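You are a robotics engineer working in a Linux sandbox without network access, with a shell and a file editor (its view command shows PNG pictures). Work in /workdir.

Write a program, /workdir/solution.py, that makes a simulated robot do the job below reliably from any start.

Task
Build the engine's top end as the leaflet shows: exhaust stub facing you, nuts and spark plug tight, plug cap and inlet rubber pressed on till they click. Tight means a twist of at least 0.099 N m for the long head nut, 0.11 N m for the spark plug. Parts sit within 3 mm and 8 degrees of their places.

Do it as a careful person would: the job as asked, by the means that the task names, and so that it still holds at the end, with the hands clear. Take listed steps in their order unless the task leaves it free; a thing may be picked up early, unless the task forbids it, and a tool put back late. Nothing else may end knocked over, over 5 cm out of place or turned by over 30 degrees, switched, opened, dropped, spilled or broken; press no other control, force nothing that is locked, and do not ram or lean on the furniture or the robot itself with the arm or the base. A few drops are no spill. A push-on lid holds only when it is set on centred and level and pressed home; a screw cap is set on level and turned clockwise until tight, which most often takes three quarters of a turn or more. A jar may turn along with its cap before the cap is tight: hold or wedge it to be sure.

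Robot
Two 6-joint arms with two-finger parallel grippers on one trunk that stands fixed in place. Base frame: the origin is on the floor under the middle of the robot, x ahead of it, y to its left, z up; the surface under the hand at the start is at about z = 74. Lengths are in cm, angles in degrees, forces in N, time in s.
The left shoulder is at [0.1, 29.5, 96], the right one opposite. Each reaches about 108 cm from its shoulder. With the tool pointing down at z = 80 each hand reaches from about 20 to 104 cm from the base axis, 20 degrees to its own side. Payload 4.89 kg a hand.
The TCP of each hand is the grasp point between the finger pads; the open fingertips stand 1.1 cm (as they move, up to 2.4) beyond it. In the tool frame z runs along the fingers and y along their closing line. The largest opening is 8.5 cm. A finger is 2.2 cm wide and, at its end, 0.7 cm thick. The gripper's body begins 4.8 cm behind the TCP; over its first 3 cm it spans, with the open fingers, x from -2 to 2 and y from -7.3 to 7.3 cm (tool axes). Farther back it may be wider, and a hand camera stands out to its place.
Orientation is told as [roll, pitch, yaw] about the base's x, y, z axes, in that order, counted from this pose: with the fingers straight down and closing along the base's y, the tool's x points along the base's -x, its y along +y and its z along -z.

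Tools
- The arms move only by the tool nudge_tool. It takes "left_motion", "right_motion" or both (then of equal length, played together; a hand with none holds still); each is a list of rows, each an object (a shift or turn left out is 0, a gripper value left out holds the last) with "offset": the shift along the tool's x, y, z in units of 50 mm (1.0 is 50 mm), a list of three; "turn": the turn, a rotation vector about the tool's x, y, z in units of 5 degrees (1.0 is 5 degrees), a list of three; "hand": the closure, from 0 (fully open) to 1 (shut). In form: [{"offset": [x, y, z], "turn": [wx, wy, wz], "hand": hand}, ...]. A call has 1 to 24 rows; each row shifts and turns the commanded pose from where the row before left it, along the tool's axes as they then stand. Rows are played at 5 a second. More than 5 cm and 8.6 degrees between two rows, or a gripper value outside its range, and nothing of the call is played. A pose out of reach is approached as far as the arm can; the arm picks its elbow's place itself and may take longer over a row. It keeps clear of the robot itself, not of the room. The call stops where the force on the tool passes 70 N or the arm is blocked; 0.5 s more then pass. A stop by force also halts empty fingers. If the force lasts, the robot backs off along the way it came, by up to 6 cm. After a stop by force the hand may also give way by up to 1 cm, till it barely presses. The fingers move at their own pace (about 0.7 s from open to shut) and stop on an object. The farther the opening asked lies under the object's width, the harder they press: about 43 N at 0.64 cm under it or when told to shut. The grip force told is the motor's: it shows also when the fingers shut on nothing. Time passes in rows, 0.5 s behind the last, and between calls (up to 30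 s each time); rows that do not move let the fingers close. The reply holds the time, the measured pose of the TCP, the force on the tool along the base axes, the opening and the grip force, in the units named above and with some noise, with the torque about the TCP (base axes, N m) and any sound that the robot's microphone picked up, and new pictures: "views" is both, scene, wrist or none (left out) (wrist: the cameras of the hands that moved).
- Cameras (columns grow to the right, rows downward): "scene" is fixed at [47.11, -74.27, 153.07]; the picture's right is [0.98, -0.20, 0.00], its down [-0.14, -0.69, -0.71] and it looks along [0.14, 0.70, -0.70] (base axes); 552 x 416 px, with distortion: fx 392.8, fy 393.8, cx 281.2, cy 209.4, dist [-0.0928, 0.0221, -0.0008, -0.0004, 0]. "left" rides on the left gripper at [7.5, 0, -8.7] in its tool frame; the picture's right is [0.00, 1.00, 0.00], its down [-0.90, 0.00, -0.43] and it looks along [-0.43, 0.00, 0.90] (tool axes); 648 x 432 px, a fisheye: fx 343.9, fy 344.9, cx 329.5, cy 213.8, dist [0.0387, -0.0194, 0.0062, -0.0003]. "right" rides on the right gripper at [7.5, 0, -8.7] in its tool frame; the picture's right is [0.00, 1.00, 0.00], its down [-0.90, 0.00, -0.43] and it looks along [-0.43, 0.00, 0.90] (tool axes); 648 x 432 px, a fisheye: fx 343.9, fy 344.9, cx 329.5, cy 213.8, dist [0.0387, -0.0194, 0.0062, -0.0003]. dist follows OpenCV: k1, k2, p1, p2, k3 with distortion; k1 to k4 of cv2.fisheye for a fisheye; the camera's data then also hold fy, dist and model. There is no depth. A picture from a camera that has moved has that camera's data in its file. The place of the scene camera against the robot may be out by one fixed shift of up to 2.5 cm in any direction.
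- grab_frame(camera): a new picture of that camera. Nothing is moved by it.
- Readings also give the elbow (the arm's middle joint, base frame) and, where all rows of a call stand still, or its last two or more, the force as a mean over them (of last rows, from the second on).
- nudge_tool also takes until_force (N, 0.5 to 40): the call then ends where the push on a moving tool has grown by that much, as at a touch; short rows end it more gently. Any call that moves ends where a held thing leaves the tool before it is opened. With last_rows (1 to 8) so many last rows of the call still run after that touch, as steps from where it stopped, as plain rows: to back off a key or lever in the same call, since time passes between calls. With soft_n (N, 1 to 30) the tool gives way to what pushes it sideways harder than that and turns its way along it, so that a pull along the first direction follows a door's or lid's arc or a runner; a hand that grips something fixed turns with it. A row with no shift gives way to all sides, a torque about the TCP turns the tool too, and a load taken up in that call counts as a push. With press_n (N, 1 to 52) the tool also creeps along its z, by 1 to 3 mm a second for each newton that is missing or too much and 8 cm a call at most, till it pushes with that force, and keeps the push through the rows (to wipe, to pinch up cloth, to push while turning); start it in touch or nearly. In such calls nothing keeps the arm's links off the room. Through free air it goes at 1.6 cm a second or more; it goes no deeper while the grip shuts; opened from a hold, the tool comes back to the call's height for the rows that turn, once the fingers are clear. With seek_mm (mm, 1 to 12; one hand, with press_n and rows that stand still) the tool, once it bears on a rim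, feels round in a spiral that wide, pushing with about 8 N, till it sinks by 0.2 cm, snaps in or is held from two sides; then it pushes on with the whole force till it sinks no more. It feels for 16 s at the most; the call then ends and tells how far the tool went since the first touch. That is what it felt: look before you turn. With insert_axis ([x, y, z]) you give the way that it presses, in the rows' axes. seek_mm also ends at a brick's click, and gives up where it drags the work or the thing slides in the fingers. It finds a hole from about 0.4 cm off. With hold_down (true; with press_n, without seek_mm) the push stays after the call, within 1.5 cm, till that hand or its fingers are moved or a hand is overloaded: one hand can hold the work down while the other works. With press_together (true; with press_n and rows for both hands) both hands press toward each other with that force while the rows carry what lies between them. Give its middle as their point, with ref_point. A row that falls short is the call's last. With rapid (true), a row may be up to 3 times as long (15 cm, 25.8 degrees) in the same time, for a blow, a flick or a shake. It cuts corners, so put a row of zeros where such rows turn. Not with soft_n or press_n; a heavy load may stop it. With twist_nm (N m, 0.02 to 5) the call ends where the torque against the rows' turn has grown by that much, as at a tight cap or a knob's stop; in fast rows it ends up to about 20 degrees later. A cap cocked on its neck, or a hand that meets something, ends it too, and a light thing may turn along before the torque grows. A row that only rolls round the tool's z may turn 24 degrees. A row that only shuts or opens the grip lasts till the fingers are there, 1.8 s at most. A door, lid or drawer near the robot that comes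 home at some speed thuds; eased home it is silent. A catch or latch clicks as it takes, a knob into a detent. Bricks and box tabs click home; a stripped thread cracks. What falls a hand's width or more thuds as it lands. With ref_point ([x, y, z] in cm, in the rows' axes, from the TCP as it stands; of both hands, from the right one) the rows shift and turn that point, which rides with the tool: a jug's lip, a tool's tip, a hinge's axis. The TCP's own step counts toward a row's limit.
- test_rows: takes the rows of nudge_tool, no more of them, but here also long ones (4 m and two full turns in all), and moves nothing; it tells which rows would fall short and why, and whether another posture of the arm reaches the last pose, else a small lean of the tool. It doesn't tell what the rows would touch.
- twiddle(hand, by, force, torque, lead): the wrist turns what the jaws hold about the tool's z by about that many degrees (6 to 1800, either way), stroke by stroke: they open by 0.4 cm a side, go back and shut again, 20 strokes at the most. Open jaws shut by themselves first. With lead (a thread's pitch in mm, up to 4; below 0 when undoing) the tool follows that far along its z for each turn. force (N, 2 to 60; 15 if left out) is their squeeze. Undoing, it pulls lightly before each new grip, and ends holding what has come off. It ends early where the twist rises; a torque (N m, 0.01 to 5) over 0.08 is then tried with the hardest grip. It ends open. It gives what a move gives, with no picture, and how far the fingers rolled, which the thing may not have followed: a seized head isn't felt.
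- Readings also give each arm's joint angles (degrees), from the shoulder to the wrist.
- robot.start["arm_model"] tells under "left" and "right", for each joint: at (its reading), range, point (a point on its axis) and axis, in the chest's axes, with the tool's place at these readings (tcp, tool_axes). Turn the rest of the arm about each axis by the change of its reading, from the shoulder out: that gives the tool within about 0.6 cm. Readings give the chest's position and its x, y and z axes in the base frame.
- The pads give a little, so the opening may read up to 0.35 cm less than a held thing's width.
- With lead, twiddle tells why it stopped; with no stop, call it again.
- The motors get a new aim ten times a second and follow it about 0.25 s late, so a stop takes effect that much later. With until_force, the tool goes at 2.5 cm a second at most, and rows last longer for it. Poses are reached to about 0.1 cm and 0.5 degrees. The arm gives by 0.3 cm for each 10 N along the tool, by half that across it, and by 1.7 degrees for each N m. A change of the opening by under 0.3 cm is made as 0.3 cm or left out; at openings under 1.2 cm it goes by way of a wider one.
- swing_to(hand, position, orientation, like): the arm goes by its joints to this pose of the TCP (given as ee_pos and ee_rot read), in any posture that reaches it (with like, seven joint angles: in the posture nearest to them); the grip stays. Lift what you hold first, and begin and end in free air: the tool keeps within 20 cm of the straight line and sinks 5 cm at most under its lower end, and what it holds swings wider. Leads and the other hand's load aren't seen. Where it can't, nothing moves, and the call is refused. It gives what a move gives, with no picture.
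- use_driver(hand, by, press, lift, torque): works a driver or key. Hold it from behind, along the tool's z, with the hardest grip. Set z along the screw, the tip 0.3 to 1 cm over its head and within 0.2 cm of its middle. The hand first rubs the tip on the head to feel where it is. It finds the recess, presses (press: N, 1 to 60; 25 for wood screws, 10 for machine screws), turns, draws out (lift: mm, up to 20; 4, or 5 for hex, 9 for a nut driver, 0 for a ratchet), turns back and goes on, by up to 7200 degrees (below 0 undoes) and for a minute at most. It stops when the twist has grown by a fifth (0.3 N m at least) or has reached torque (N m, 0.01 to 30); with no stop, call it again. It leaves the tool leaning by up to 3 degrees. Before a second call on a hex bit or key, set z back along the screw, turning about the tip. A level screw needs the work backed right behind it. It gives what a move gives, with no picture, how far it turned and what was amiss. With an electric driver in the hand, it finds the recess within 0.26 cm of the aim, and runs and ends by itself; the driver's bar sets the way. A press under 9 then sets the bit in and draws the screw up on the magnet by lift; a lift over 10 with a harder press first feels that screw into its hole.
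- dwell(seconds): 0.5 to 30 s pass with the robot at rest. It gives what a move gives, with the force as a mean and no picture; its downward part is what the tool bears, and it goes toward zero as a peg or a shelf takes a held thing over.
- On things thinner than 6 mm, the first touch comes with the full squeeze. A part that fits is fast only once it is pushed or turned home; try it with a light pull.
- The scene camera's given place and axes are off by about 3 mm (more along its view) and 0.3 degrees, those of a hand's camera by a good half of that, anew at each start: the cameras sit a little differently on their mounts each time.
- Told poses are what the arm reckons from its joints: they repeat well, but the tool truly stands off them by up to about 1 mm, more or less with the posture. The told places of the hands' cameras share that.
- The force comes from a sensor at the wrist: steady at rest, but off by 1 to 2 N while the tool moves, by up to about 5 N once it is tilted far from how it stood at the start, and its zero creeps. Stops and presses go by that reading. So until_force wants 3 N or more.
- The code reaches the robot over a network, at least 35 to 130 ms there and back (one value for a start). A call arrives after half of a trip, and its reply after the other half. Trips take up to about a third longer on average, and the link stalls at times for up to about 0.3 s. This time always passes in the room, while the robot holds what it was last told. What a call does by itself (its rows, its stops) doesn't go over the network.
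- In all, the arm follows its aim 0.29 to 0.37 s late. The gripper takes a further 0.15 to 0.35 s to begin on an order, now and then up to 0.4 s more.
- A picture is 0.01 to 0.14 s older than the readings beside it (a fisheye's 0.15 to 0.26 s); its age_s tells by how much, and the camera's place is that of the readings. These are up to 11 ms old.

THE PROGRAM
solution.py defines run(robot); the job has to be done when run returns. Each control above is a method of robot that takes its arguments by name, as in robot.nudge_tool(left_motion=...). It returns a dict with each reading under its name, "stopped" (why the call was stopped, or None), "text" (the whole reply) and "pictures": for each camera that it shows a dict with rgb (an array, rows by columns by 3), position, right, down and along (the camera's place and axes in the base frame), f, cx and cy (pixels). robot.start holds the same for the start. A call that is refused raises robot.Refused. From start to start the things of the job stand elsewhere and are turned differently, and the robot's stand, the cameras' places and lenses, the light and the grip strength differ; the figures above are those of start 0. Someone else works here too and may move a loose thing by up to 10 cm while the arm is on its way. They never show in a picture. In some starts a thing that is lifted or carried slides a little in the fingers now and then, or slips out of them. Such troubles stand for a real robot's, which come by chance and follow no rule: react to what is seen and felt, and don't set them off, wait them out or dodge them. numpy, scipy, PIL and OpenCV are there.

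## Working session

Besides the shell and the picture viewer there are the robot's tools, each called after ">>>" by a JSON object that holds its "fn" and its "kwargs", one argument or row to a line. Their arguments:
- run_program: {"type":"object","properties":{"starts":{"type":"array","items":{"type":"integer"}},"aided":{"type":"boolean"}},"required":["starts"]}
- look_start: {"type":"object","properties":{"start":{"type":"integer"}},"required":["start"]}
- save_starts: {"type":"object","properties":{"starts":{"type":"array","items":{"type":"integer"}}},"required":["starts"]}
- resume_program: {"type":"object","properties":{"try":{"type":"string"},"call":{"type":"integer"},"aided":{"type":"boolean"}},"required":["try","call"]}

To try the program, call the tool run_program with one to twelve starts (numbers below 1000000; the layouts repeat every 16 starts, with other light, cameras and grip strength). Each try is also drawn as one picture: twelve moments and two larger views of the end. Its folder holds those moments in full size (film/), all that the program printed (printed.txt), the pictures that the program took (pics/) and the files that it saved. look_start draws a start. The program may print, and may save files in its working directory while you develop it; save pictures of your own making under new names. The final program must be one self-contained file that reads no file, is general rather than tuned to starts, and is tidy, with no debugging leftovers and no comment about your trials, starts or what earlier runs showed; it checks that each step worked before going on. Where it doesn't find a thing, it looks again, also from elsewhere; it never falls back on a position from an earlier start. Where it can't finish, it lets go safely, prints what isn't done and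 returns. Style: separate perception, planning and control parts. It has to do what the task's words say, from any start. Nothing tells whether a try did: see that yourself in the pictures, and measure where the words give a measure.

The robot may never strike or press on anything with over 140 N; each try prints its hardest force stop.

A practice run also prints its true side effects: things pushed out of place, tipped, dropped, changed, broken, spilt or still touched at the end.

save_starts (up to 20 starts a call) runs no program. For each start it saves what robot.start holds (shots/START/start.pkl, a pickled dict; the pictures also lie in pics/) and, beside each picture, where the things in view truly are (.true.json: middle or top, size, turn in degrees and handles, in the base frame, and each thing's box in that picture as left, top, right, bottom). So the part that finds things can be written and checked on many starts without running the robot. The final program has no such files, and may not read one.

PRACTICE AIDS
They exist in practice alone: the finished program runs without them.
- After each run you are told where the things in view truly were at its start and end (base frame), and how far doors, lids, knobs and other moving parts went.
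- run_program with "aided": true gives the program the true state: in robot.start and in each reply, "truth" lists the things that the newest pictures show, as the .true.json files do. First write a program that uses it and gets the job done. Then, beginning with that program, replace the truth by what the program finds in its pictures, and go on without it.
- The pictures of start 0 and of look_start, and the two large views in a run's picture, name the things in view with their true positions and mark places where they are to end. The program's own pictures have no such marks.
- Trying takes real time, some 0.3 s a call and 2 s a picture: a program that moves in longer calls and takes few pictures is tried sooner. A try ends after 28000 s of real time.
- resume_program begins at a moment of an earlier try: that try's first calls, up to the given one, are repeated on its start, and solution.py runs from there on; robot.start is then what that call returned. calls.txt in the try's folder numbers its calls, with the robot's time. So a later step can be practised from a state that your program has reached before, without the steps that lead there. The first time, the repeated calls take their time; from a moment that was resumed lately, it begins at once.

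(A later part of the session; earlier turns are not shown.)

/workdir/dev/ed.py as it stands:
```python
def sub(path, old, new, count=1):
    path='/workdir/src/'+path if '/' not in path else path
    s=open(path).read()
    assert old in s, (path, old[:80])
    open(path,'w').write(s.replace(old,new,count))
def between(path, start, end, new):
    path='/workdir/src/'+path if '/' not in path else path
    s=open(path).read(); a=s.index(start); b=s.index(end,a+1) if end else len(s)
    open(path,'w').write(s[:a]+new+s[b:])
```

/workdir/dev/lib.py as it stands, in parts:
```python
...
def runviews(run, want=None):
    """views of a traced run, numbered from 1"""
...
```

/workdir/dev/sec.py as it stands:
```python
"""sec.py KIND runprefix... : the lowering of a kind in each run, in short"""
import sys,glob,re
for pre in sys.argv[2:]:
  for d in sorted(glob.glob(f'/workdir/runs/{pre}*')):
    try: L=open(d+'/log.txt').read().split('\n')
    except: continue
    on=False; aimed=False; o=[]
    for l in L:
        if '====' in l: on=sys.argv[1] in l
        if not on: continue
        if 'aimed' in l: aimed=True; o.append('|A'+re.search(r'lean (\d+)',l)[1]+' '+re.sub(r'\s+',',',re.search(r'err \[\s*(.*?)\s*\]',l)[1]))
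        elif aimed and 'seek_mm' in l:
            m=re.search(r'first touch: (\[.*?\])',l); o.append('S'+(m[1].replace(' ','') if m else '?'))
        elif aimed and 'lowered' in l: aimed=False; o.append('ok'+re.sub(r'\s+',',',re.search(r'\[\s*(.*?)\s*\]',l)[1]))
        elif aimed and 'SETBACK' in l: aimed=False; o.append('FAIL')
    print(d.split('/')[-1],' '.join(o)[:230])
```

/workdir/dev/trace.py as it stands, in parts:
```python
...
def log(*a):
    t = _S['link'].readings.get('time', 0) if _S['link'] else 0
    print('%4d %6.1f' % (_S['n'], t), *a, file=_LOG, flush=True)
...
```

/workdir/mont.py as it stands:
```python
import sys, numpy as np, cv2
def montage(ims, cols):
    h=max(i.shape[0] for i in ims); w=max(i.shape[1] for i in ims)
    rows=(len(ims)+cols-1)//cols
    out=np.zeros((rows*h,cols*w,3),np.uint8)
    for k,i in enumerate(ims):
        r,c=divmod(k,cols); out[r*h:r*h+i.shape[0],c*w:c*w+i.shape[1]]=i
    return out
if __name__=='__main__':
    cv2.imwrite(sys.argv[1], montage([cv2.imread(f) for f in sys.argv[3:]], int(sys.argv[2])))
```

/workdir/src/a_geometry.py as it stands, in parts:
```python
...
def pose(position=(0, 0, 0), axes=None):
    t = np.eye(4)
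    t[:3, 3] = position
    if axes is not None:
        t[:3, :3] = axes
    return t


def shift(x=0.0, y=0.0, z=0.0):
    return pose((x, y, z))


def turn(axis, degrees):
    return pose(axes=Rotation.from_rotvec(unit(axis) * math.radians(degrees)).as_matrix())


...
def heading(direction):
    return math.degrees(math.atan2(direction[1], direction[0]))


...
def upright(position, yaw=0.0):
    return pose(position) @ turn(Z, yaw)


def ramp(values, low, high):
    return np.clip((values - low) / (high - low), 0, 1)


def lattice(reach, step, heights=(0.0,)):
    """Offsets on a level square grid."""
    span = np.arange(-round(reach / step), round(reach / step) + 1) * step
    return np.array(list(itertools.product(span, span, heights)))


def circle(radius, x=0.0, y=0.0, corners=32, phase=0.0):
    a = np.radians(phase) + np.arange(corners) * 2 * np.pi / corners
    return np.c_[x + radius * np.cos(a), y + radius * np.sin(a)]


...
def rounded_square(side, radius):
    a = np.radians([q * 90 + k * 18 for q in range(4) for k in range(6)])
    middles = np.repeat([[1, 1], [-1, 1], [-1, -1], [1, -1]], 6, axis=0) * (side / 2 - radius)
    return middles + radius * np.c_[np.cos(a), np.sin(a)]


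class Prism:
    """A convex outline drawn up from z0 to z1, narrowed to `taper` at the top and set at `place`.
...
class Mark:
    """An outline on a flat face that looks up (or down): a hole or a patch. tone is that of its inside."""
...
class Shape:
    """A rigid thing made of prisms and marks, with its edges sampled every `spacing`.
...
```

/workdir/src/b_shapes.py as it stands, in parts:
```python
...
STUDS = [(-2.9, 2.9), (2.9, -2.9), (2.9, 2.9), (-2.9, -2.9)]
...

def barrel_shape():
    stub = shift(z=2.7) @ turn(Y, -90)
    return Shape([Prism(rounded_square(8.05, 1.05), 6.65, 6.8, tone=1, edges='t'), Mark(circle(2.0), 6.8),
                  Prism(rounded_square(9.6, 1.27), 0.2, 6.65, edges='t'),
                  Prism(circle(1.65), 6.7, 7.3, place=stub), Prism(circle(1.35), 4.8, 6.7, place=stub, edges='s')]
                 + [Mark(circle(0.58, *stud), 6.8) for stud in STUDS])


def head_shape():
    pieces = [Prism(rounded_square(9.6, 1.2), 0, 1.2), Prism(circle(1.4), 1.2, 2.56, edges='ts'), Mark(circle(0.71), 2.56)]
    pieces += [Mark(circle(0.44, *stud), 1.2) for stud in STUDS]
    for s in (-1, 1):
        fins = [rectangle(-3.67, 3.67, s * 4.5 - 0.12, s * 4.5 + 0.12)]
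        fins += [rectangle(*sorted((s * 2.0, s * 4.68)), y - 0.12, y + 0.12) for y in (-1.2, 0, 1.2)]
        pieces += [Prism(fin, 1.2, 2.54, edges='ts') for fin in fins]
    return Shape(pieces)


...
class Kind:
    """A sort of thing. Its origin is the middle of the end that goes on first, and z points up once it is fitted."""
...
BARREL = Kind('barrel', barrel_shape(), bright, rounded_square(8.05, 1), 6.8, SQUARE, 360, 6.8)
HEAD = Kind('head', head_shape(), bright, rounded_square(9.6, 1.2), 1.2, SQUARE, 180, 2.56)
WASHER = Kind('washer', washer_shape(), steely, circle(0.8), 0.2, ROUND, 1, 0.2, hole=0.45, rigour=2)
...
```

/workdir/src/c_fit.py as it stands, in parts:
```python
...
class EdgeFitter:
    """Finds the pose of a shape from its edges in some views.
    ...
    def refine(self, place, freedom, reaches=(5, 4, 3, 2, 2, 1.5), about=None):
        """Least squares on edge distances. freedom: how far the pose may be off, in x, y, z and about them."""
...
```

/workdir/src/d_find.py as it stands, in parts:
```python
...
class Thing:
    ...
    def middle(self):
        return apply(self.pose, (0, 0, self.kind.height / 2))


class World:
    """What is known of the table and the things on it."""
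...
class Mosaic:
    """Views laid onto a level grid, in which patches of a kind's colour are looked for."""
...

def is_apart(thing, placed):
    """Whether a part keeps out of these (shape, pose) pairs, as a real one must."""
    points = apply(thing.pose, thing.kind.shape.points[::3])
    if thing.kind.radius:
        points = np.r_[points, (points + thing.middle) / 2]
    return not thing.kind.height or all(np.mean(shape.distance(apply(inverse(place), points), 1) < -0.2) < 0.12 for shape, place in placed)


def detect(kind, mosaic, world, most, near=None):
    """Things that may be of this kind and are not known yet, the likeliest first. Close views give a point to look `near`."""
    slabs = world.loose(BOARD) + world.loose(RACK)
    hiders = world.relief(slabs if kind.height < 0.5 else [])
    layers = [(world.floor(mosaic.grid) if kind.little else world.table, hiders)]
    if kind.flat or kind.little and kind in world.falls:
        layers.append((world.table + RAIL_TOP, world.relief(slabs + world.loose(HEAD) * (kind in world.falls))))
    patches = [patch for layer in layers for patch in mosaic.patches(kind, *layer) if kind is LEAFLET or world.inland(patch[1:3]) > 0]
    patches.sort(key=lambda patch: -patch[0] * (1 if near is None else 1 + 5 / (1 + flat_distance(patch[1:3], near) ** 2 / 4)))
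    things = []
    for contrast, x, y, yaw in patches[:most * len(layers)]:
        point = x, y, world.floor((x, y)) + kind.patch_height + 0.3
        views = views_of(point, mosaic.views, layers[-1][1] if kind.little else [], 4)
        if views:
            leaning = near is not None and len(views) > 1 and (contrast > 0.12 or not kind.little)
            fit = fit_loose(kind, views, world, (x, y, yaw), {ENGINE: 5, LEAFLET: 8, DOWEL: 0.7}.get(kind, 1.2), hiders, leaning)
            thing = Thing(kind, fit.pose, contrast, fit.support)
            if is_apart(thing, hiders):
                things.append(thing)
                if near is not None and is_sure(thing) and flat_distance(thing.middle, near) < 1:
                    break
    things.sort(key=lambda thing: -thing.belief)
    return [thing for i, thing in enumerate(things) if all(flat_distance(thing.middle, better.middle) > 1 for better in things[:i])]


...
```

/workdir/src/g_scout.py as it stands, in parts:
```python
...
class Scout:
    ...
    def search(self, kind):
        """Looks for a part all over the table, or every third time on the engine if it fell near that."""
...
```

View /workdir/v/a.png

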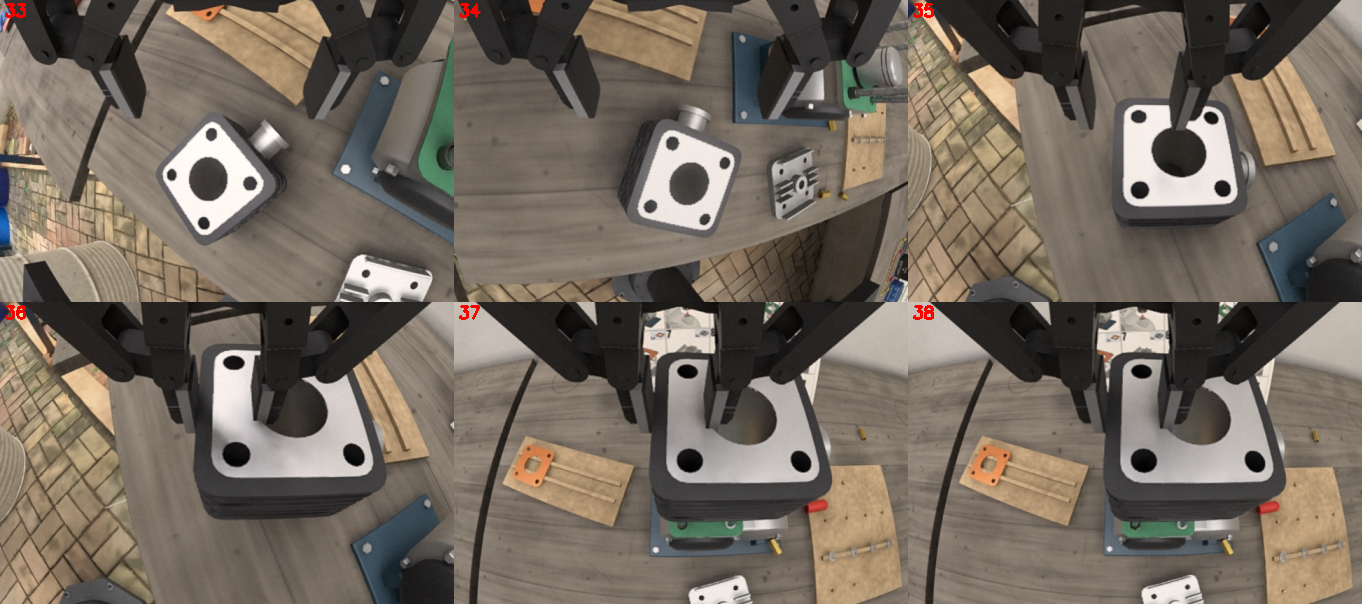

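```bash
cd /workdir && cat src/c_fit.py; sed -n 30,80p dev/lib.py; grep -n "def close_eyes" -A16 src/e_plan2_sight.py; grep -n "def vantages" -A22 src/e_plan2_sight.py
```

```text
# ======================================================================================
# Perception: pictures, and fitting a shape's edges to them
# ======================================================================================

def sample(image, uv):
    """Bilinear values of an image at the pixels uv (any leading dimensions)."""
    flat = np.nan_to_num(uv, nan=-9.0).reshape(-1, 2).astype(np.float32)
    width = 1000
    padded = np.resize(flat, (-(-len(flat) // width), width, 2))
    values = cv2.remap(image, padded, None, cv2.INTER_LINEAR, borderMode=cv2.BORDER_REPLICATE)
    return values.reshape((-1,) + image.shape[2:])[:len(flat)].reshape(uv.shape[:-1] + image.shape[2:])


class View:
    """A fisheye picture with the pose of its camera (x right, y down, z ahead) and of the hand that bears it."""

    def __init__(self, picture, camera, tool, width):
        self.rgb = np.asarray(picture['rgb'], np.float32)
        self.focal = np.array([picture['f'], picture['fy']], float)
        self.centre = np.array([picture['cx'], picture['cy']], float)
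        self.distortion = np.array(picture['dist'], float)[:4]
        self.tool, self.width = tool, round(width, 1)
        self.camera, self.eye = camera, camera[:3, 3]
        self.size = np.array(self.rgb.shape[1::-1])
        self.smooth = cv2.GaussianBlur(self.rgb, (0, 0), 0.7)
        self.cache = {}

    def seat(self, mount):
        """Puts the camera at a newly measured pose in the tool frame."""
        self.camera = self.tool @ mount
        self.eye = self.camera[:3, 3]

    def project(self, points):
        local = (points - self.eye) @ self.camera[:3, :3]
        radius = np.maximum(np.hypot(local[..., 0], local[..., 1]), 1e-9)
        theta = np.minimum(np.arctan2(radius, local[..., 2]), 1.5)
        k, t = self.distortion, theta * theta
        bent = theta * (1 + t * (k[0] + t * (k[1] + t * (k[2] + t * k[3]))))
        return local[..., :2] * (bent / radius)[..., None] * self.focal + self.centre

    def inside(self, uv, margin=4):
        return np.all((uv >= margin) & (uv <= self.size - 1 - margin), -1)

    def shades(self, uv):
        """Light, red and yellow of each pixel, as log ratios to the greyish colour that prevails at the pixels uv."""
        logs = np.log(self.smooth + 10)
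        some = sample(logs, uv)
        middle = np.median(some[np.argsort(np.ptp(some, axis=1))[:len(some) // 2 + 1]], 0)
        for _ in range(3):
            middle = np.median(some[np.argsort(np.ptp(some - middle, axis=1))[:len(some) // 2 + 1]], 0)
        return (logs - middle) @ np.array([[1 / 3, 1, 0.5], [1 / 3, -1, 0.5], [1 / 3, 0, -1]], np.float32)

    def behind_hand(self, points, grown=0.1):
        to_tool = inverse(self.tool)
        return hand_shape(self.width).hides(apply(to_tool, points), apply(to_tool, self.eye), grown)

    def covered_by(self, placed):
        """A mask of the pixels that these (shape, pose) pairs cover."""
        mask = np.zeros(self.rgb.shape[:2], np.uint8)
        for shape, place in placed:
            for solid in shape.solids:
                points = apply(place, solid.wire)
                points = points[unit(points - self.eye) @ self.camera[:3, 2] > 0.15]
                if len(points) > 2:
                    hull = cv2.convexHull(np.round(8 * self.project(points)).astype(np.int32))
                    cv2.fillConvexPoly(mask, hull, 1, shift=3)
        return mask


@dataclass
class Fit:
    pose: np.ndarray
    support: float
    count: int
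    spread: np.ndarray = None


class EdgeFitter:
    """Finds the pose of a shape from its edges in some views.

    `tint` weighs red, green and blue into the channel in which the shape's tones hold.
    `others` are (shape, pose) pairs that may hide it. With `riding`, poses count from each view's tool.
    """

    def __init__(self, shape, views, tint=(0.33, 0.34, 0.33), others=(), creases=True, riding=False, hand=True):
        self.shape, self.views, self.others = shape, views, others
        self.tint, self.creases, self.riding, self.hand = np.array(tint, np.float32), creases, riding, hand

    def edges(self, view, place):
        """The visible edge points (in the shape's frame), their normals in the picture and their tones."""
        place = view.tool @ place if self.riding else place
        points, tangents, outward, tones = self.shape.edges_seen_from(apply(inverse(place), view.eye), self.creases)
        world = apply(place, points)
        uv = view.project(world)
        along = view.project(apply(place, points + 0.02 * tangents)) - uv
        out = view.project(apply(place, points + 0.02 * outward)) - uv
        normals = unit(along[:, ::-1] * [1, -1])
        normals *= np.where(np.sum(normals * out, 1) < 0, -1, 1)[:, None]
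        scale = 0.02 * view.focal[0] / np.linalg.norm(world - view.eye, axis=1)
        keep = view.inside(uv) & (np.linalg.norm(along, axis=1) > 0.2 * scale)
        if self.hand:
            keep &= ~view.behind_hand(world)
        keep[keep] = ~hidden_by(self.others, world[keep], view.eye)
        return points[keep], normals[keep], tones[keep]

    def strength(self, change, tones):
        """How much a colour change per pixel (outward) looks like an edge of these tones."""
        signed = np.maximum(-tones * (change @ self.tint), 0)
        return np.where(tones == 0, np.sqrt(np.mean(change ** 2, -1)), signed)

    def search(self, starts, offsets, blur=1.5, keep=1):
        """The best-looking poses among `starts` each moved by each of `offsets`, as (score, pose)."""
        found = []
        for place in starts:
            total, count = np.zeros(len(offsets)), 0
            for view in self.views:
                points, normals, tones = self.edges(view, place)
                if not len(points):
                    continue
                thin = max(1, len(points) // 150)
                points, normals, tones = points[::thin], normals[::thin], tones[::thin]
                if blur not in view.cache:
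                    view.cache[blur] = cv2.GaussianBlur(view.rgb, (0, 0), blur)
                trial = apply(place, points) + offsets[:, None]
                uv = view.project(apply(view.tool, trial) if self.riding else trial)
                change = sample(view.cache[blur], uv + blur * normals) - sample(view.cache[blur], uv - blur * normals)
                strength = self.strength(change, tones)
                total += np.sum(strength / (strength + 25), 1)
                count += len(points)
            best = int(np.argmax(total))
            found.append((total[best] / (count + 10), moved(place, offsets[best])))
        return sorted(found, key=lambda f: -f[0])[:keep]

    def match(self, view, uv, normals, tones, reach):
        """Distance to the likeliest edge along each normal, and that edge's strength."""
        steps = np.arange(-reach - 1.5, reach + 1.6, 0.5)
        line = uv[:, None] + steps[:, None] * normals[:, None]
        beside = normals[:, None, ::-1] * [1, -1]
        profile = sum(sample(view.smooth, line + k * beside) for k in (-1, 0, 1)) / 3
        strength = self.strength(profile[:, 2:] - profile[:, :-2], tones[:, None])
        steps = steps[2:-2]
        before, middle, after = strength[:, :-2], strength[:, 1:-1], strength[:, 2:]
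        merit = np.where((middle >= before) & (middle > after), middle / (middle + 12), 0) * np.exp(-0.7 * (steps / reach) ** 2)
        best = np.argmax(merit, 1)
        pick = np.arange(len(uv)), best
        bend = np.minimum(before[pick] - 2 * middle[pick] + after[pick], -1e-6)
        distance = steps[best] + 0.25 * np.clip((before[pick] - after[pick]) / bend, -1, 1)
        return distance, np.where(merit[pick] > 0, middle[pick], 0)

    def refine(self, place, freedom, reaches=(5, 4, 3, 2, 2, 1.5), about=None):
        """Least squares on edge distances. freedom: how far the pose may be off, in x, y, z and about them."""
        freedom = np.maximum(np.asarray(freedom, float), 1e-4) * np.r_[1, 1, 1, np.radians([1, 1, 1])]
        prior, total = np.diag(freedom ** -2.0), np.zeros(6)
        support, count, information = 0.0, 0, prior
        for reach in reaches:
            pivot = place[:3, 3] if about is None else about
            slopes, distances, strengths = [np.zeros((0, 6))], [np.zeros(0)], [np.zeros(0)]
            for view in self.views:
                points, normals, tones = self.edges(view, place)
                if not len(points):
                    continue
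                frame = view.tool if self.riding else np.eye(4)
                points = apply(place, points)
                uv = view.project(apply(frame, points))
                distance, strength = self.match(view, uv, normals, tones, reach)
                slope = np.stack([np.sum((view.project(apply(frame, points + 1e-3 * e)) - uv) * normals, 1) * 1e3
                                  for e in (X, Y, Z)], 1)
                slopes.append(np.c_[slope, np.cross(points - pivot, slope)])
                distances.append(distance)
                strengths.append(strength)
            slope, distance, strength = np.vstack(slopes), np.concatenate(distances), np.concatenate(strengths)
            step = np.zeros(6)
            for _ in range(4):
                weight = strength ** 2 / (strength ** 2 + 36) / (1 + ((distance - slope @ step) / (0.3 * reach)) ** 2) ** 2
                information = prior + (slope.T * weight) @ slope
                step = np.linalg.solve(information, (slope.T * weight) @ distance - prior @ total)
            total += step
            spin = pose(axes=Rotation.from_rotvec(step[3:]).as_matrix())
            place = pose(pivot + step[:3]) @ spin @ pose(-pivot) @ place
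            count = len(distance)
            support = float(np.sum((np.abs(distance - slope @ step) < 1.0) & (strength > 3)) / (count + 5))
        return Fit(place, support, count, np.sqrt(np.diag(np.linalg.inv(information))))
            q=((q-lo+0.5)*zoom-0.5)
            if np.abs(q).max()<5000: cv2.circle(im,(int(round(q[0]*4)),int(round(q[1]*4))),4,col,-1,cv2.LINE_AA,2)
    return np.ascontiguousarray(im[::-1,::-1]) if flip else im
def drawfit(f, place, zoom=4, **kw):
    out=[]
    for v in f.views:
        p=f.edges(v,place)[0]
        if len(p): out.append(overlay(v,[apply(v.tool@place if f.riding else place,p)],zoom,**kw))
    return out
def save(ims,cols=2,name='a'):
    cv2.imwrite(f'/workdir/v/{name}.png',montage(ims,cols))
def calib(p,tcp):
    v=mkview(p,tcp,8.53); f=EdgeFitter(open_pad_edges(),[v],riding=True,hand=False)
    g=np.array([[x,y,z] for x in np.arange(-.5,.51,.05) for y in np.arange(-.5,.51,.05) for z in (-.4,-.2,0,.2,.4)])
    r=f.refine(f.search([np.eye(4)],g,1.0)[0][1],[.3,.3,.3,.15,.15,.15],reaches=(3,2,2,1.5),about=CAMERA_MOUNT[:3,3])
    return inverse(r.pose)@CAMERA_MOUNT
def loadviews(path):
    P=pickle.load(open(path,'rb')); M={}
    for n,p in P.items():
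        if p['side'] not in M and p['w']>8.4: M[p['side']]=calib(p,p['tcp'])
    return {n:mkview(p,p['tcp'],p['w'],M[p['side']]) for n,p in P.items()}
def tri(obs,flip=True):
    A=np.zeros((3,3));b=np.zeros(3)
    for v,uv in obs:
        r=v.rays(np.array([647-uv[0],431-uv[1]] if flip else uv,float));M=np.eye(3)-np.outer(r,r);A+=M;b+=M@v.eye
    return np.linalg.solve(A,b)
def ortho(v,frame,half,res=0.02,grid=1.0,gamma=1.0):
    """frame x -> up in image, y -> left"""
    g=np.arange(half,-half,-res); G=np.stack(np.meshgrid(g,g,indexing='ij'),-1); G=np.dstack([G,np.zeros(G.shape[:2])])
    uv=v.project(apply(frame,G)).astype(np.float32)
    im=cv2.remap(v.rgb,uv,None,cv2.INTER_CUBIC)[...,::-1]; im=np.ascontiguousarray(((np.clip(im,0,255)/255)**gamma*255).astype(np.uint8))
    if grid:
        for a in np.arange(-int(half),half,grid):
            for b in np.arange(-int(half),half,grid):
                cv2.circle(im,(int(round((half-b)/res)),int(round((half-a)/res))),2 if (a==0 or b==0) else 1,(0,0,255),-1)
    return im
def fitdims(make,q,views,place,freedom,steps=6,fixed=(),reach=(3,3,2,2,1.5,1.5),**kw):
    q=dict(q); names=[k for k in q if k not in fixed]
    for it in range(steps):
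        sh=make(**q); f=EdgeFitter(sh,views,**kw); r=f.refine(place,freedom,reaches=(reach[it],)*2); place=r.pose
        from scipy.spatial import cKDTree
        alts=[]
        for k in names:
            s2=make(**{**q,k:q[k]+1e-4})
            if len(s2.points)!=len(sh.points): s2=make(**{**q,k:q[k]-1e-4}); alts.append((sh.points-s2.points)/1e-4)
            else: alts.append((s2.points-sh.points)/1e-4)
        tree=cKDTree(sh.points); A=[];D=[];W=[]
        fr=np.maximum(freedom,1e-4)*np.r_[1,1,1,np.radians([1,1,1])]
        for v in views:
            p,n,t=f.edges(v,place)
            if not len(p): continue
32:def close_eyes(target, distance, taken):
33-    """Places for the camera round a target, with their costs; those far from the views already taken are cheap."""
34-    eyes, costs = [], []
35-    for farther, slant, bearing in itertools.product((0, 4, 9), (12, 25, 38, 50), range(0, 360, 30)):
36-        way = apply(turn(level(bearing), slant), Z)
37-        apart = min((angle_between(way, view.eye - target) for view in taken), default=90)
38-        eyes.append(target + (distance + farther) * way)
39-        costs.append(farther / 10 + abs(slant - 25) / 50 + max(0, 38 - apart) / 12)
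40-    return eyes, costs
18:def vantages(planner, mount, joints, target, eyes, costs, hiders=()):
19-    """Tool poses from which the camera has a free sight of the target, the handiest first."""
20-    eyes, costs = np.asarray(eyes), np.asarray(costs, float)
21-    rim = target + np.r_[[np.zeros(3)], np.c_[circle(0.9, corners=4), np.zeros(4)]]
22-    costs = costs + [3 * np.mean(hidden_by(hiders, rim, eye)) for eye in eyes]
23-    tools = camera_poses(eyes, target) @ inverse(mount)
24-    postures = planner.kinematics.solve(tools)
25-    costs = np.repeat(costs, len(tools) // len(eyes)) + np.linalg.norm((postures - joints) * Planner.WEIGHTS, axis=1) / 200
26-    order = [i for i in np.argsort(costs) if np.isfinite(costs[i])]
27-    for first in range(0, len(order), 40):
28-        batch = order[first:first + 40]
29-        yield from (tools[i] for i, room in zip(batch, planner.clearance(postures[batch])) if room >= 2.0)
30-
31-
32-def close_eyes(target, distance, taken):
33-    """Places for the camera round a target, with their costs; those far from the views already taken are cheap."""
34-    eyes, costs = [], []
35-    for farther, slant, bearing in itertools.product((0, 4, 9), (12, 25, 38, 50), range(0, 360, 30)):
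36-        way = apply(turn(level(bearing), slant), Z)
37-        apart = min((angle_between(way, view.eye - target) for view in taken), default=90)
38-        eyes.append(target + (distance + farther) * way)
39-        costs.append(farther / 10 + abs(slant - 25) / 50 + max(0, 38 - apart) / 12)
40-    return eyes, costs
```

```bash
cd /workdir && grep -n "def runviews" -A14 dev/lib.py; grep -n "class Shape" -A50 src/a_geometry.py | cut -d- -f2- | cut -c1-170; cat > dev/t_stub.py <<'E'
exec(open('/workdir/dev/lib.py').read())
import re
stub = shift(z=2.7) @ turn(Y, -90)
STUB=Shape([Prism(circle(1.65), 6.7, 7.3, place=stub), Prism(circle(1.35), 4.8, 6.7, place=stub, edges='s')],0.15)
BODY=Shape([Prism(rounded_square(9.6, 1.27), 0.2, 6.65, edges='t')])
for d in sorted(glob.glob('/workdir/runs/03[489]_*')):
    name=d.split('/')[-1]
    for l in open(d+'/log.txt'):
        m=re.search(r'detect barrel v\[(\d+), (\d+)\]: \[ *(\S+) +(\S+) +(\S+?) *\] c\S+ s(\S+)',l)
        if not m or int(m[2])<12 or float(m[6])<0.5: continue
        ns={int(m[1]),int(m[2])}; V=list(runviews(name,ns).values())
        w=World(74.); f=EdgeFitter(BARREL.shape,V,BARREL.tint)
        fits=[f.refine(p,(0.5,0.5,0.03,0.3,0.3,8)) for _,p in f.search([upright((float(m[3]),float(m[4]),74),a) for a in range(0,90,6)],lattice(0.3,0.15),2.0,keep=2)]
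        p=max(fits,key=lambda f:f.support).pose
        o=[]
        for a in range(0,360,90):
            q=p@turn(Z,a); r=EdgeFitter(STUB,V,others=[(BODY,q)]).refine(q,(0.05,0.05,0.05,0.1,0.1,0.5),(2,1.5)); full=f.refine(q,(0.1,0.1,0.03,0.3,0.3,1),(2,1.5))
            o.append(f'{r.support:.2f}/{r.count:3d} ({full.support:.2f})')
        print(name[1:3]+name[9:].rjust(4),sorted(ns),'  '.join(o),flush=True)
E
OMP_NUM_THREADS=1 timeout 550 python3 dev/t_stub.py
```

```text
119:def runviews(run, want=None):
120-    """views of a traced run, numbered from 1"""
121-    out={}; n=0
122-    with open(glob.glob(f'/workdir/runs/{run}*')[0]+'/views.pkl','rb') as f:
123-        while True:
124-            try: d=pickle.load(f)
125-            except (EOFError,pickle.UnpicklingError): break
126-            n+=1
127-            if want is not None and n not in want:
128-                if n>max(want): break
129-                continue
130-            v=View(dict(d,rgb=cv2.imdecode(d['jpg'],1)),d['camera'],d['tool'],d['width']); v.n=n; v.side=d['side']
131-            v.world=World(74.0); v.world.things=[Thing(KINDS[k],p,fitted=f_) for k,p,f_ in d.get('world',[])]
132-            v.load=(KINDS[d['load'][0]],d['load'][1]) if 'load' in d else None
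133-            out[n]=v
192:class Shape:
    """A rigid thing made of prisms and marks, with its edges sampled every `spacing`.

    `guards` are prisms that hide nothing but are to be kept clear of.
    """

    def __init__(self, pieces, spacing=0.25, guards=()):
        self.solids, self.guards = [p for p in pieces if isinstance(p, Prism)], list(guards)
        rows = []
        for a, b, first, second, tone, mark in (s for p in pieces for s in p.segments()):
            count = max(1, round(np.linalg.norm(b - a) / spacing))
            for k in range(count):
                rows.append(np.r_[a + (b - a) * (k + 0.5) / count, unit(b - a), first, second, tone, mark])
        rows = np.array(rows).reshape(-1, 14)
        self.points, self.tangents, self.first, self.second = (rows[:, i:i + 3] for i in (0, 3, 6, 9))
        self.tones, self.marks = rows[:, 12], rows[:, 13] > 0
        self.creases = np.sum(self.first * self.second, 1) < 0.68
        self.corners = np.vstack([np.r_[s.low, s.high] for s in self.solids] or [self.points])
        self.box = self.corners.min(0), self.corners.max(0)

    def relief(self):
        """The same shape without the low slab that other things may lie on."""
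        return Shape([solid for solid in self.solids if solid.high[:, 2].max() > 1.0], 5.0)

    def hides(self, points, eye, grown=-0.02):
        hidden = np.zeros(len(points), bool)
        middle, size = (self.box[0] + self.box[1]) / 2, np.linalg.norm(self.box[1] - self.box[0]) / 2
        near = np.linalg.norm(np.cross(unit(points - eye), middle - eye), axis=1) < size + 0.2
        if near.any():
            hidden[near] = np.any([solid.hides(points[near], eye, grown) for solid in self.solids] or [hidden[near]], 0)
        return hidden

    def distance(self, points, beyond=np.inf):
        """A lower bound of each point's distance from the shape, which is only rough past `beyond`."""
        distance = np.linalg.norm(np.maximum(np.maximum(self.box[0] - points, points - self.box[1]), 0), axis=-1)
        near = distance < beyond
        if near.any():
            distance[near] = np.min([s.distance(points[near]) for s in self.solids + self.guards], 0)
        return distance

    def edges_seen_from(self, eye, creases=True):
        """Points, tangents, outward directions and tones of the edges that show from `eye`."""
        toward = eye - self.points
        first, second = np.sum(self.first * toward, 1) > 0, np.sum(self.second * toward, 1) > 0
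        outline = (first != second) & ~self.marks
        shown = outline | (self.marks & first) | (creases & self.creases & first & second & ~self.marks)
        shown[shown] = ~self.hides(self.points[shown], eye)
        outward = np.where(self.marks[:, None], self.second, self.first + self.second)
        return self.points[shown], self.tangents[shown], unit(outward[shown]), (self.tones * (outline | self.marks))[shown]

34  32 [39, 40] 0.08/127 (0.90)  0.00/217 (0.86)  0.08/179 (0.88)  0.66/141 (0.94)
34  33 [36, 37] 0.05/138 (0.92)  0.06/172 (0.90)  0.00/213 (0.88)  0.71/120 (0.97)
34  33 [40, 41] 0.00/114 (0.91)  0.04/186 (0.88)  0.04/161 (0.90)  0.70/159 (0.95)
34  34 [104, 105] 0.00/  0 (0.00)  0.00/  0 (0.00)  0.00/  0 (0.00)  0.00/  0 (0.00)
34  34 [151, 152] 0.01/166 (0.88)  0.02/182 (0.87)  0.07/150 (0.89)  0.74/140 (0.95)
34  35 [34, 35] 0.06/176 (0.89)  0.14/141 (0.91)  0.71/137 (0.95)  0.06/191 (0.88)
34  36 [61, 62] 0.27/ 70 (0.24)  0.22/124 (0.29)  0.00/  0 (0.00)  0.00/  0 (0.00)
34  36 [88, 89] 0.08/148 (0.90)  0.01/195 (0.88)  0.07/148 (0.90)  0.63/195 (0.94)
34  36 [92, 93] 0.02/204 (0.88)  0.34/ 30 (0.96)  0.28/ 53 (0.95)  0.49/238 (0.91)
34  36 [94, 95] 0.08/155 (0.90)  0.15/133 (0.92)  0.09/159 (0.90)  0.62/197 (0.93)
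34  36 [99, 100] 0.65/129 (0.95)  0.05/209 (0.88)  0.04/199 (0.88)  0.06/131 (0.91)
34  38 [39, 40] 0.09/217 (0.87)  0.04/177 (0.88)  0.10/138 (0.90)  0.84/131 (0.95)
34  40 [36, 37] 0.68/140 (0.95)  0.02/176 (0.88)  0.03/215 (0.86)  0.08/146 (0.90)
34  40 [41, 42] 0.00/196 (0.88)  0.12/135 (0.91)  0.08/127 (0.91)  0.63/212 (0.93)
34  41 [34, 35] 0.12/116 (0.93)  0.56/216 (0.93)  0.02/176 (0.89)  0.08/139 (0.92)
34  41 [39, 40] 0.68/132 (0.96)  0.09/133 (0.91)  0.01/196 (0.88)  0.02/210 (0.88)
34  41 [43, 44] 0.78/191 (0.93)  0.02/ 56 (0.94)  0.09/118 (0.92)  0.01/212 (0.87)
34  41 [45, 46] 0.63/215 (0.94)  0.08/116 (0.93)  0.05/139 (0.91)  0.03/172 (0.90)
34  43 [39, 40] 0.04/140 (0.91)  0.02/176 (0.89)  0.61/217 (0.93)  0.09/133 (0.92)
34  44 [34, 35] 0.12/148 (0.89)  0.12/171 (0.89)  0.05/154 (0.89)  0.62/198 (0.92)
34  44 [39, 40] 0.87/129 (0.94)  0.11/140 (0.90)  0.03/176 (0.88)  0.06/217 (0.86)
34  45 [35, 36] 0.08/127 (0.87)  0.00/212 (0.83)  0.50/192 (0.88)  0.06/136 (0.87)
38  33 [34, 35] 0.03/138 (0.92)  0.03/170 (0.90)  0.00/212 (0.88)  0.71/120 (0.97)
38  33 [38, 39] 0.00/116 (0.91)  0.01/183 (0.88)  0.08/158 (0.90)  0.71/165 (0.95)
38  34 [45, 46] 0.06/131 (0.90)  0.03/200 (0.87)  0.02/209 (0.86)  0.82/132 (0.94)
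38  36 [34, 35] 0.08/148 (0.91)  0.01/195 (0.88)  0.07/148 (0.91)  0.65/195 (0.95)
38  37 [36, 37] 0.06/139 (0.90)  0.05/170 (0.89)  0.00/212 (0.86)  0.68/120 (0.95)
38  40 [34, 35] 0.74/140 (0.96)  0.03/176 (0.89)  0.03/215 (0.87)  0.09/148 (0.91)
38  41 [34, 35] 0.14/116 (0.93)  0.57/217 (0.93)  0.01/173 (0.89)  0.05/139 (0.91)
38  44 [71, 72] 0.00/  0 (0.85)  0.13/122 (0.35)  0.00/  0 (0.85)  0.00/  0 (0.85)
38  44 [84, 85] 0.14/148 (0.88)  0.10/168 (0.88)  0.06/154 (0.88)  0.63/197 (0.91)
38  45 [38, 39] 0.15/128 (0.89)  0.00/212 (0.84)  0.56/193 (0.90)  0.06/138 (0.88)
38  48 [34, 35] 0.08/127 (0.91)  0.05/217 (0.87)  0.09/177 (0.89)  0.60/141 (0.94)
38  48 [37, 38] 0.32/ 32 (0.96)  0.07/116 (0.90)  0.02/240 (0.84)  0.62/205 (0.92)
38  48 [39, 40] 0.01/151 (0.86)  0.00/ 96 (0.89)  0.08/110 (0.89)  0.55/214 (0.90)
38  48 [41, 42] 0.02/159 (0.90)  0.07/159 (0.91)  0.04/160 (0.90)  0.71/156 (0.96)
38  50 [36, 37] 0.09/131 (0.90)  0.05/197 (0.87)  0.02/208 (0.86)  0.77/132 (0.95)
38  51 [36, 37] 0.01/176 (0.87)  0.12/144 (0.90)  0.74/135 (0.94)  0.01/194 (0.87)
38  54 [33, 34] 0.07/217 (0.84)  0.02/176 (0.85)  0.08/138 (0.88)  0.69/133 (0.92)
39 101 [34, 35] 0.06/140 (0.92)  0.01/171 (0.90)  0.01/212 (0.88)  0.66/120 (0.96)
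39 103 [33, 34] 0.07/131 (0.89)  0.00/199 (0.85)  0.63/209 (0.91)  0.08/127 (0.89)
39 105 [33, 34] 0.18/120 (0.93)  0.59/215 (0.93)  0.02/174 (0.89)  0.06/139 (0.91)
39 106 [34, 35] 0.02/165 (0.89)  0.08/183 (0.89)  0.64/150 (0.95)  0.25/136 (0.92)
39 107 [41, 42] 0.07/137 (0.92)  0.06/152 (0.91)  0.71/212 (0.95)  0.04/165 (0.90)
39 108 [33, 34] 0.14/148 (0.90)  0.17/170 (0.90)  0.05/154 (0.89)  0.66/197 (0.93)
39 109 [35, 36] 0.08/128 (0.89)  0.00/212 (0.84)  0.64/193 (0.91)  0.09/135 (0.88)
39 110 [44, 45] 0.07/152 (0.87)  0.03/201 (0.85)  0.07/162 (0.87)  0.66/138 (0.92)
39 111 [40, 41] 0.06/136 (0.90)  0.04/158 (0.89)  0.67/196 (0.93)  0.04/158 (0.89)
39  96 [34, 35] 0.03/162 (0.90)  0.00/191 (0.89)  0.11/146 (0.91)  0.66/162 (0.96)
39  97 [34, 35] 0.05/142 (0.92)  0.04/172 (0.90)  0.00/213 (0.88)  0.61/120 (0.96)
39  97 [39, 40] 0.71/131 (0.93)  0.03/138 (0.89)  0.02/188 (0.87)  0.00/214 (0.86)
39  98 [41, 42] 0.06/169 (0.89)  0.04/184 (0.88)  0.10/152 (0.90)  0.73/141 (0.95)
```

```bash
cd /workdir && python3 - <<'E'
exec(open('dev/ed.py').read())
between('b_shapes.py','def barrel_shape():','def head_shape','''def exhaust_stub():
    level_axis = shift(z=2.7) @ turn(Y, -90)
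    return [Prism(circle(1.65), 6.7, 7.3, place=level_axis), Prism(circle(1.35), 4.8, 6.7, place=level_axis, edges='s')]


def barrel_shape():
    return Shape([Prism(rounded_square(8.05, 1.05), 6.65, 6.8, tone=1, edges='t'), Mark(circle(2.0), 6.8),
                  Prism(rounded_square(9.6, 1.27), 0.2, 6.65, edges='t'), *exhaust_stub()]
                 + [Mark(circle(0.58, *stud), 6.8) for stud in STUDS])


''')
sub('b_shapes.py',"HEAD = Kind('head'","STUB = Shape(exhaust_stub(), 0.15)\nHEAD = Kind('head'")
sub('d_find.py',"def is_apart(",'''def turn_to_stub(fit, views, hiders):
    """A fit of the barrel in that quarter turn in which its exhaust stub shows; it counts less unless that is plain."""
    places = [fit.pose @ turn(Z, a) for a in range(0, 360, 90)]
    stubs = [EdgeFitter(STUB, views, others=[(BARREL.shape, place), *hiders]).refine(place, (0.05, 0.05, 0.05, 0.1, 0.1, 0.5), (2, 1.5))
             for place in places]
    scores = np.array([stub.support * min(1, stub.count / 100) for stub in stubs])
    second, first = np.sort(scores)[-2:]
    return replace(fit, pose=places[np.argmax(scores)], support=fit.support * ramp(first - second, 0.1, 0.3))


def is_apart(''')
sub('d_find.py',"""            thing = Thing(kind, fit.pose, contrast, fit.support)
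            if is_apart""","""            if kind is BARREL and near is not None:
                fit = turn_to_stub(fit, views, hiders)
            thing = Thing(kind, fit.pose, contrast, fit.support)
            if is_apart""")
E
cat > dev/t_stub2.py <<'E'
exec(open('/workdir/dev/lib.py').read())
import re
for d in sorted(glob.glob('/workdir/runs/03[49]_*')):
    name=d.split('/')[-1]
    for l in open(d+'/log.txt'):
        m=re.search(r'detect barrel v\[(\d+), (\d+)\]: \[ *(\S+) +(\S+) +(\S+?) *\] c\S+ s(\S+)',l)
        if not m or int(m[2])<12 or float(m[6])<0.5: continue
        ns={int(m[1]),int(m[2])}; V=list(runviews(name,ns).values()); w=V[-1].world; w.things=[t for t in w.things if t.kind is not BARREL]
        near=np.array([float(m[3]),float(m[4]),77.4])
        T=detect(BARREL,Mosaic(V,near[:2]-17,near[:2]+17,74.),w,3,near)
        print(name[1:3]+name[9:].rjust(4),sorted(ns),[(t.middle.round(1).tolist(),round(heading(-t.pose[:3,0])),round(t.support,2)) for t in T[:1]],flush=True)
E
OMP_NUM_THREADS=1 timeout 550 python3 dev/t_stub2.py; grep -n "^GREEN\|^COPPER" -A1 src/b_shapes.py; grep -n "def gasket_shape" -A8 src/b_shapes.py
```

```text
34  32 [39, 40] [([55.5, 16.4, 77.4], 157, np.float64(0.94))]
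34  33 [36, 37] [([65.7, 15.5, 77.4], 107, np.float64(0.97))]
34  33 [40, 41] [([64.9, 16.3, 77.3], 106, np.float64(0.95))]
34  34 [104, 105] []
34  34 [151, 152] [([64.4, 17.7, 77.4], 162, np.float64(0.95))]
34  35 [34, 35] [([62.0, 7.9, 77.4], 37, np.float64(0.95))]
34  36 [61, 62] [([50.7, 2.0, 77.4], -3, np.float64(0.0))]
34  36 [88, 89] [([64.0, 19.7, 77.3], 143, np.float64(0.94))]
34  36 [92, 93] [([66.2, 21.2, 77.3], 154, np.float64(0.96))]
34  36 [94, 95] [([66.2, 21.2, 77.4], 154, np.float64(0.93))]
34  36 [99, 100] [([59.3, 6.1, 77.4], -161, np.float64(0.95))]
34  38 [39, 40] [([83.7, 6.9, 77.3], 97, np.float64(0.95))]
34  40 [36, 37] [([62.3, 19.2, 77.4], -159, np.float64(0.95))]
34  40 [41, 42] [([58.9, 9.7, 77.4], 112, np.float64(0.93))]
34  41 [34, 35] [([62.6, 20.2, 77.4], -21, np.float64(0.93))]
34  41 [39, 40] [([64.3, 21.0, 77.4], -111, np.float64(0.96))]
34  41 [43, 44] [([61.3, 23.5, 77.4], -101, np.float64(0.94))]
34  41 [45, 46] [([61.3, 23.5, 77.4], -101, np.float64(0.95))]
34  43 [39, 40] [([59.2, 17.7, 77.4], 22, np.float64(0.93))]
34  44 [34, 35] [([59.4, 3.3, 77.4], 173, np.float64(0.92))]
34  44 [39, 40] [([69.3, 36.2, 77.4], -97, np.float64(0.94))]
34  45 [35, 36] [([67.5, 11.3, 77.5], -6, np.float64(0.88))]
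39 101 [34, 35] [([70.5, 20.9, 77.4], 106, np.float64(0.96))]
39 103 [33, 34] [([60.7, 24.0, 77.4], 42, np.float64(0.91))]
39 105 [33, 34] [([62.6, 20.1, 77.4], -21, np.float64(0.93))]
39 106 [34, 35] [([55.6, 12.3, 77.4], 70, np.float64(0.95))]
39 107 [41, 42] [([59.3, 17.7, 77.4], 22, np.float64(0.95))]
39 108 [33, 34] [([59.4, 3.4, 77.4], 173, np.float64(0.93))]
39 109 [35, 36] [([67.5, 11.3, 77.4], -6, np.float64(0.91))]
39 110 [44, 45] [([47.7, -3.7, 77.4], 142, np.float64(0.93))]
39 111 [40, 41] [([62.8, 22.9, 77.4], 0, np.float64(0.93))]
39  96 [34, 35] [([55.6, 16.5, 77.4], 157, np.float64(0.95))]
39  97 [34, 35] [([65.6, 15.4, 77.3], 108, np.float64(0.96))]
39  97 [39, 40] [([65.4, -2.0, 77.3], -118, np.float64(0.93))]
39  98 [41, 42] [([64.3, 17.7, 77.4], 162, np.float64(0.94))]
241:GREEN = Kind('green gasket', gasket_shape(8.8, 2.15, 0.635, 1), green, rounded_square(8.8, 1), 0.2, SQUARE, 90, 0.2, 0, (-1, 1, 0))
242:COPPER = Kind('copper gasket', gasket_shape(8.0, 2.05, 0.446, 0), coppery, rounded_square(8, 1), 0.2, SQUARE, 90, 0.2)
243-BARREL = Kind('barrel', barrel_shape(), bright, rounded_square(8.05, 1), 6.8, SQUARE, 360, 6.8)
110:def gasket_shape(side, bore, hole, tone):
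111-    return Shape([Prism(rounded_square(side, 1.0), 0, 0.2, tone=tone, edges='t'), Mark(circle(bore), 0.2, -tone)]
112-                 + [Mark(circle(hole, *stud), 0.2) for stud in STUDS])
113-
114-
115-def exhaust_stub():
116-    level_axis = shift(z=2.7) @ turn(Y, -90)
117-    return [Prism(circle(1.65), 6.7, 7.3, place=level_axis), Prism(circle(1.35), 4.8, 6.7, place=level_axis, edges='s')]
118-
```

```bash
cd /workdir && grep -n "====\|SETBACK" runs/039_start109/log.txt | cut -c1-100 | tail -12; for s in 109 101 97 108; do grep -c "tightened False" runs/039_start$s/log.txt; done; for s in 110 111 107; do echo "--- $s"; grep -B9 "SETBACK the fingers\|SETBACK the head nut has" runs/039_start$s/log.txt | grep -v route | cut -c1-165 | sed -E 's/ +/ /g' | grep "SETBACK\|-- pick\|again\|held\|stopped\|aimed\| 2 \[" | head -24; done; python3 dev/sec.py barrel 039 | cut -c1-200
```

```text
223: 321  639.4 ==== washer (-2.9, 2.9)
243: 352  708.5 ==== washer (2.9, -2.9)
263: 383  765.0 ==== washer (2.9, 2.9)
282: 408  810.7 ==== washer (-2.9, -2.9)
301: 435  863.4 ==== head nut (-2.9, 2.9)
383: 551 1109.5 ==== head nut (2.9, -2.9)
712: 893 1609.0 ==== head nut (2.9, 2.9)
1016:1208 2068.7 ==== head nut (-2.9, -2.9)
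1151:1368 2384.5 ==== spark plug (0.0, 0.0)
1340:1568 2698.6 ==== plug cap (0.0, 0.0)
1353:1585 2737.8 SETBACK the left arm did not get through (stopped in row 7 (left hand): the held th
1363:1599 2768.2 SETBACK the plug cap is not where it seemed to be
42
14
2
0
--- 110
 205 487.6 -- pick [72.92 11.29 75.71] z1.00
 208 493.6 again v38 s0.96/0.96 d[-0.02 0.04 -0. ]
 211 499.0 . l 2 [69.71 11.53 78.07] w 0.0 g 35.2 F [-0.5 -0.1 5.9] Tz 0.01 
 213 502.8 . l 2 [69.72 11.57 78.15] w 3.66 g 0.0 F [-0.4 0.4 0.6] Tz 0.0 
 214 504.5 SETBACK the fingers missed the green gasket
 278 641.6 -- pick [74.69 25.32 75.81] z1.00
 281 648.7 again v51 s0.96/0.89 d[-0.08 -0. -0. ]
 284 654.1 . l 2 [71.64 25.39 78.25] w 0.0 g 34.1 F [-1.3 0. 8.4] Tz 0.0 
 286 657.4 . l 2 [71.62 25.39 78.27] w 3.4 g 0.0 F [-1.2 0.2 -0.4] Tz 0.0 
 287 659.2 SETBACK the fingers missed the copper gasket
 293 671.2 -- pick [74.66 25.3 75.77] z1.00
 296 677.4 again v54 s0.98/0.93 d[-0.01 0.03 -0. ]
 299 683.0 . l 2 [77.73 25.22 78.05] w 0.0 g 33.5 F [-0.6 0.1 3.3] Tz 0.0 
 301 685.9 . l 2 [77.72 25.21 77.97] w 3.4 g 0.0 F [-1. -0.9 0.7] Tz 0.01 
 302 687.6 SETBACK the fingers missed the copper gasket
 863 1918.1 -- pick [ 44.42 -18.49 74.64] z-0.00
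 866 1927.8 again v128 s0.97/0.86 d[-0.02 -0.01 -0. ]
 869 1933.1 . r 2 [ 43.22 -19.47 76.81] w 1.48 g 43.4 F [-3.6 1.4 0.3] Tz -0.25 
 873 1937.3 held v129 s0.93 n149 d[-0.02 -0.01 0. ] a0.1
 877 1946.6 held v130 s0.29 n102 d[-0.01 -0. -0. ] a0.1
 877 1946.6 SETBACK the head nut has turned in the fingers
--- 111
 36 86.6 -- pick [ 86.4 -50.6 75.49] z1.00
 39 96.5 again v13 s0.77/0.79 d[ 0.04 -0. 0. ]
 42 102.3 . r 2 [ 86.39 -50.6 77.5 ] w 3.29 g 8.0 F [0.3 0. 0.2] Tz 0.0 stopped in row 2 (right hand): the held thing left the tool; the commanded pose is n
 44 105.1 . r 2 [ 86.38 -50.59 77.5 ] w 4.92 g 0.1 F [0.2 0.4 0. ] Tz -0.01 
 45 106.8 SETBACK the fingers missed the inlet rubber
 51 119.4 -- pick [ 86.42 -50.54 75.49] z1.00
 54 130.1 again v16 s0.82/0.79 d[-0.07 0.01 -0. ]
 60 139.0 . r 2 [ 86.38 -50.53 77.52] w 3.44 g 3.5 F [-0.3 -0.4 -0.2] Tz 0.02 stopped in row 2 (right hand): the held thing left the tool; the commanded pose 
 62 141.6 . r 2 [ 86.39 -50.52 77.47] w 4.92 g 0.1 F [-0.4 0. 0.5] Tz 0.03 
 63 143.3 SETBACK the fingers missed the inlet rubber
--- 107
 131 292.0 -- pick [ 84.69 -37.72 74.79] z1.00
 134 298.2 again v25 s0.77/0.93 d[ 0. 0. -0.]
 137 303.9 . r 2 [ 84.47 -37.03 76.93] w 0.0 g 33.3 F [-1.5 0.6 1.6] Tz 0.06 
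 139 306.9 . r 2 [ 84.47 -37.03 76.93] w 2.61 g 0.1 F [-1.2 0.7 1.5] Tz 0.04 
 140 308.7 SETBACK the fingers missed the dowel
039_start101 |A10 0.02,-0.02,0.05 S[0.14,0.19,-0.87] ok-0.04,-0.01,14.07
039_start103 |A0 -0.05,0.01,-0.02 ok-0.02,0.01,13.95
039_start105 |A1 -0.07,-0.04,-0.01 S[0.03,0.04,-1.04] ok-0.05,-0.11,13.82
039_start106 |A0 0.01,-0.04,-0.03 ok-0.01,-0.06,14.
039_start107 |A0 -0.06,-0.04,-0.04 S[0.03,-0.26,-0.25] S[0.08,-0.19,-0.97] ok0.03,0.08,13.94
039_start108 |A0 0.,0.02,-0. S[0.05,-0.01,-1.07] ok-0.,-0.1,14.01
039_start109 |A10 -0.04,0.02,0.05 S[0.17,-0.04,-0.92] ok0.08,-0.07,14.03
039_start110 |A1 0.01,0.07,0.02 S[-0.18,-0.29,-0.29] ok-0.01,0.04,14.01
039_start111 |A1 0.05,0.02,0.01 S[-0.12,0.02,-0.83] ok0.07,0.08,14.06
039_start96 |A0 0.03,0.04,0.04 ok0.,-0.,14.
039_start97 |A0 0.05,-0.02,0. S[-0.28,0.03,-0.22] S[-0.21,0.1,-0.28] S[-0.16,-0.01,-0.18] S[-0.14,0.07,-0.2] S[-0.12,0.13,-0.38] S[-0.2,-0.1,-0.36] S[-0.15,0.07,-0.18] S[-0.02,0.01,-0.02] FAIL |A1 -0.
039_start98 |A0 -0.02,0.06,-0.03 S[0.07,0.02,-0.9] ok0.03,0.01,13.97
```

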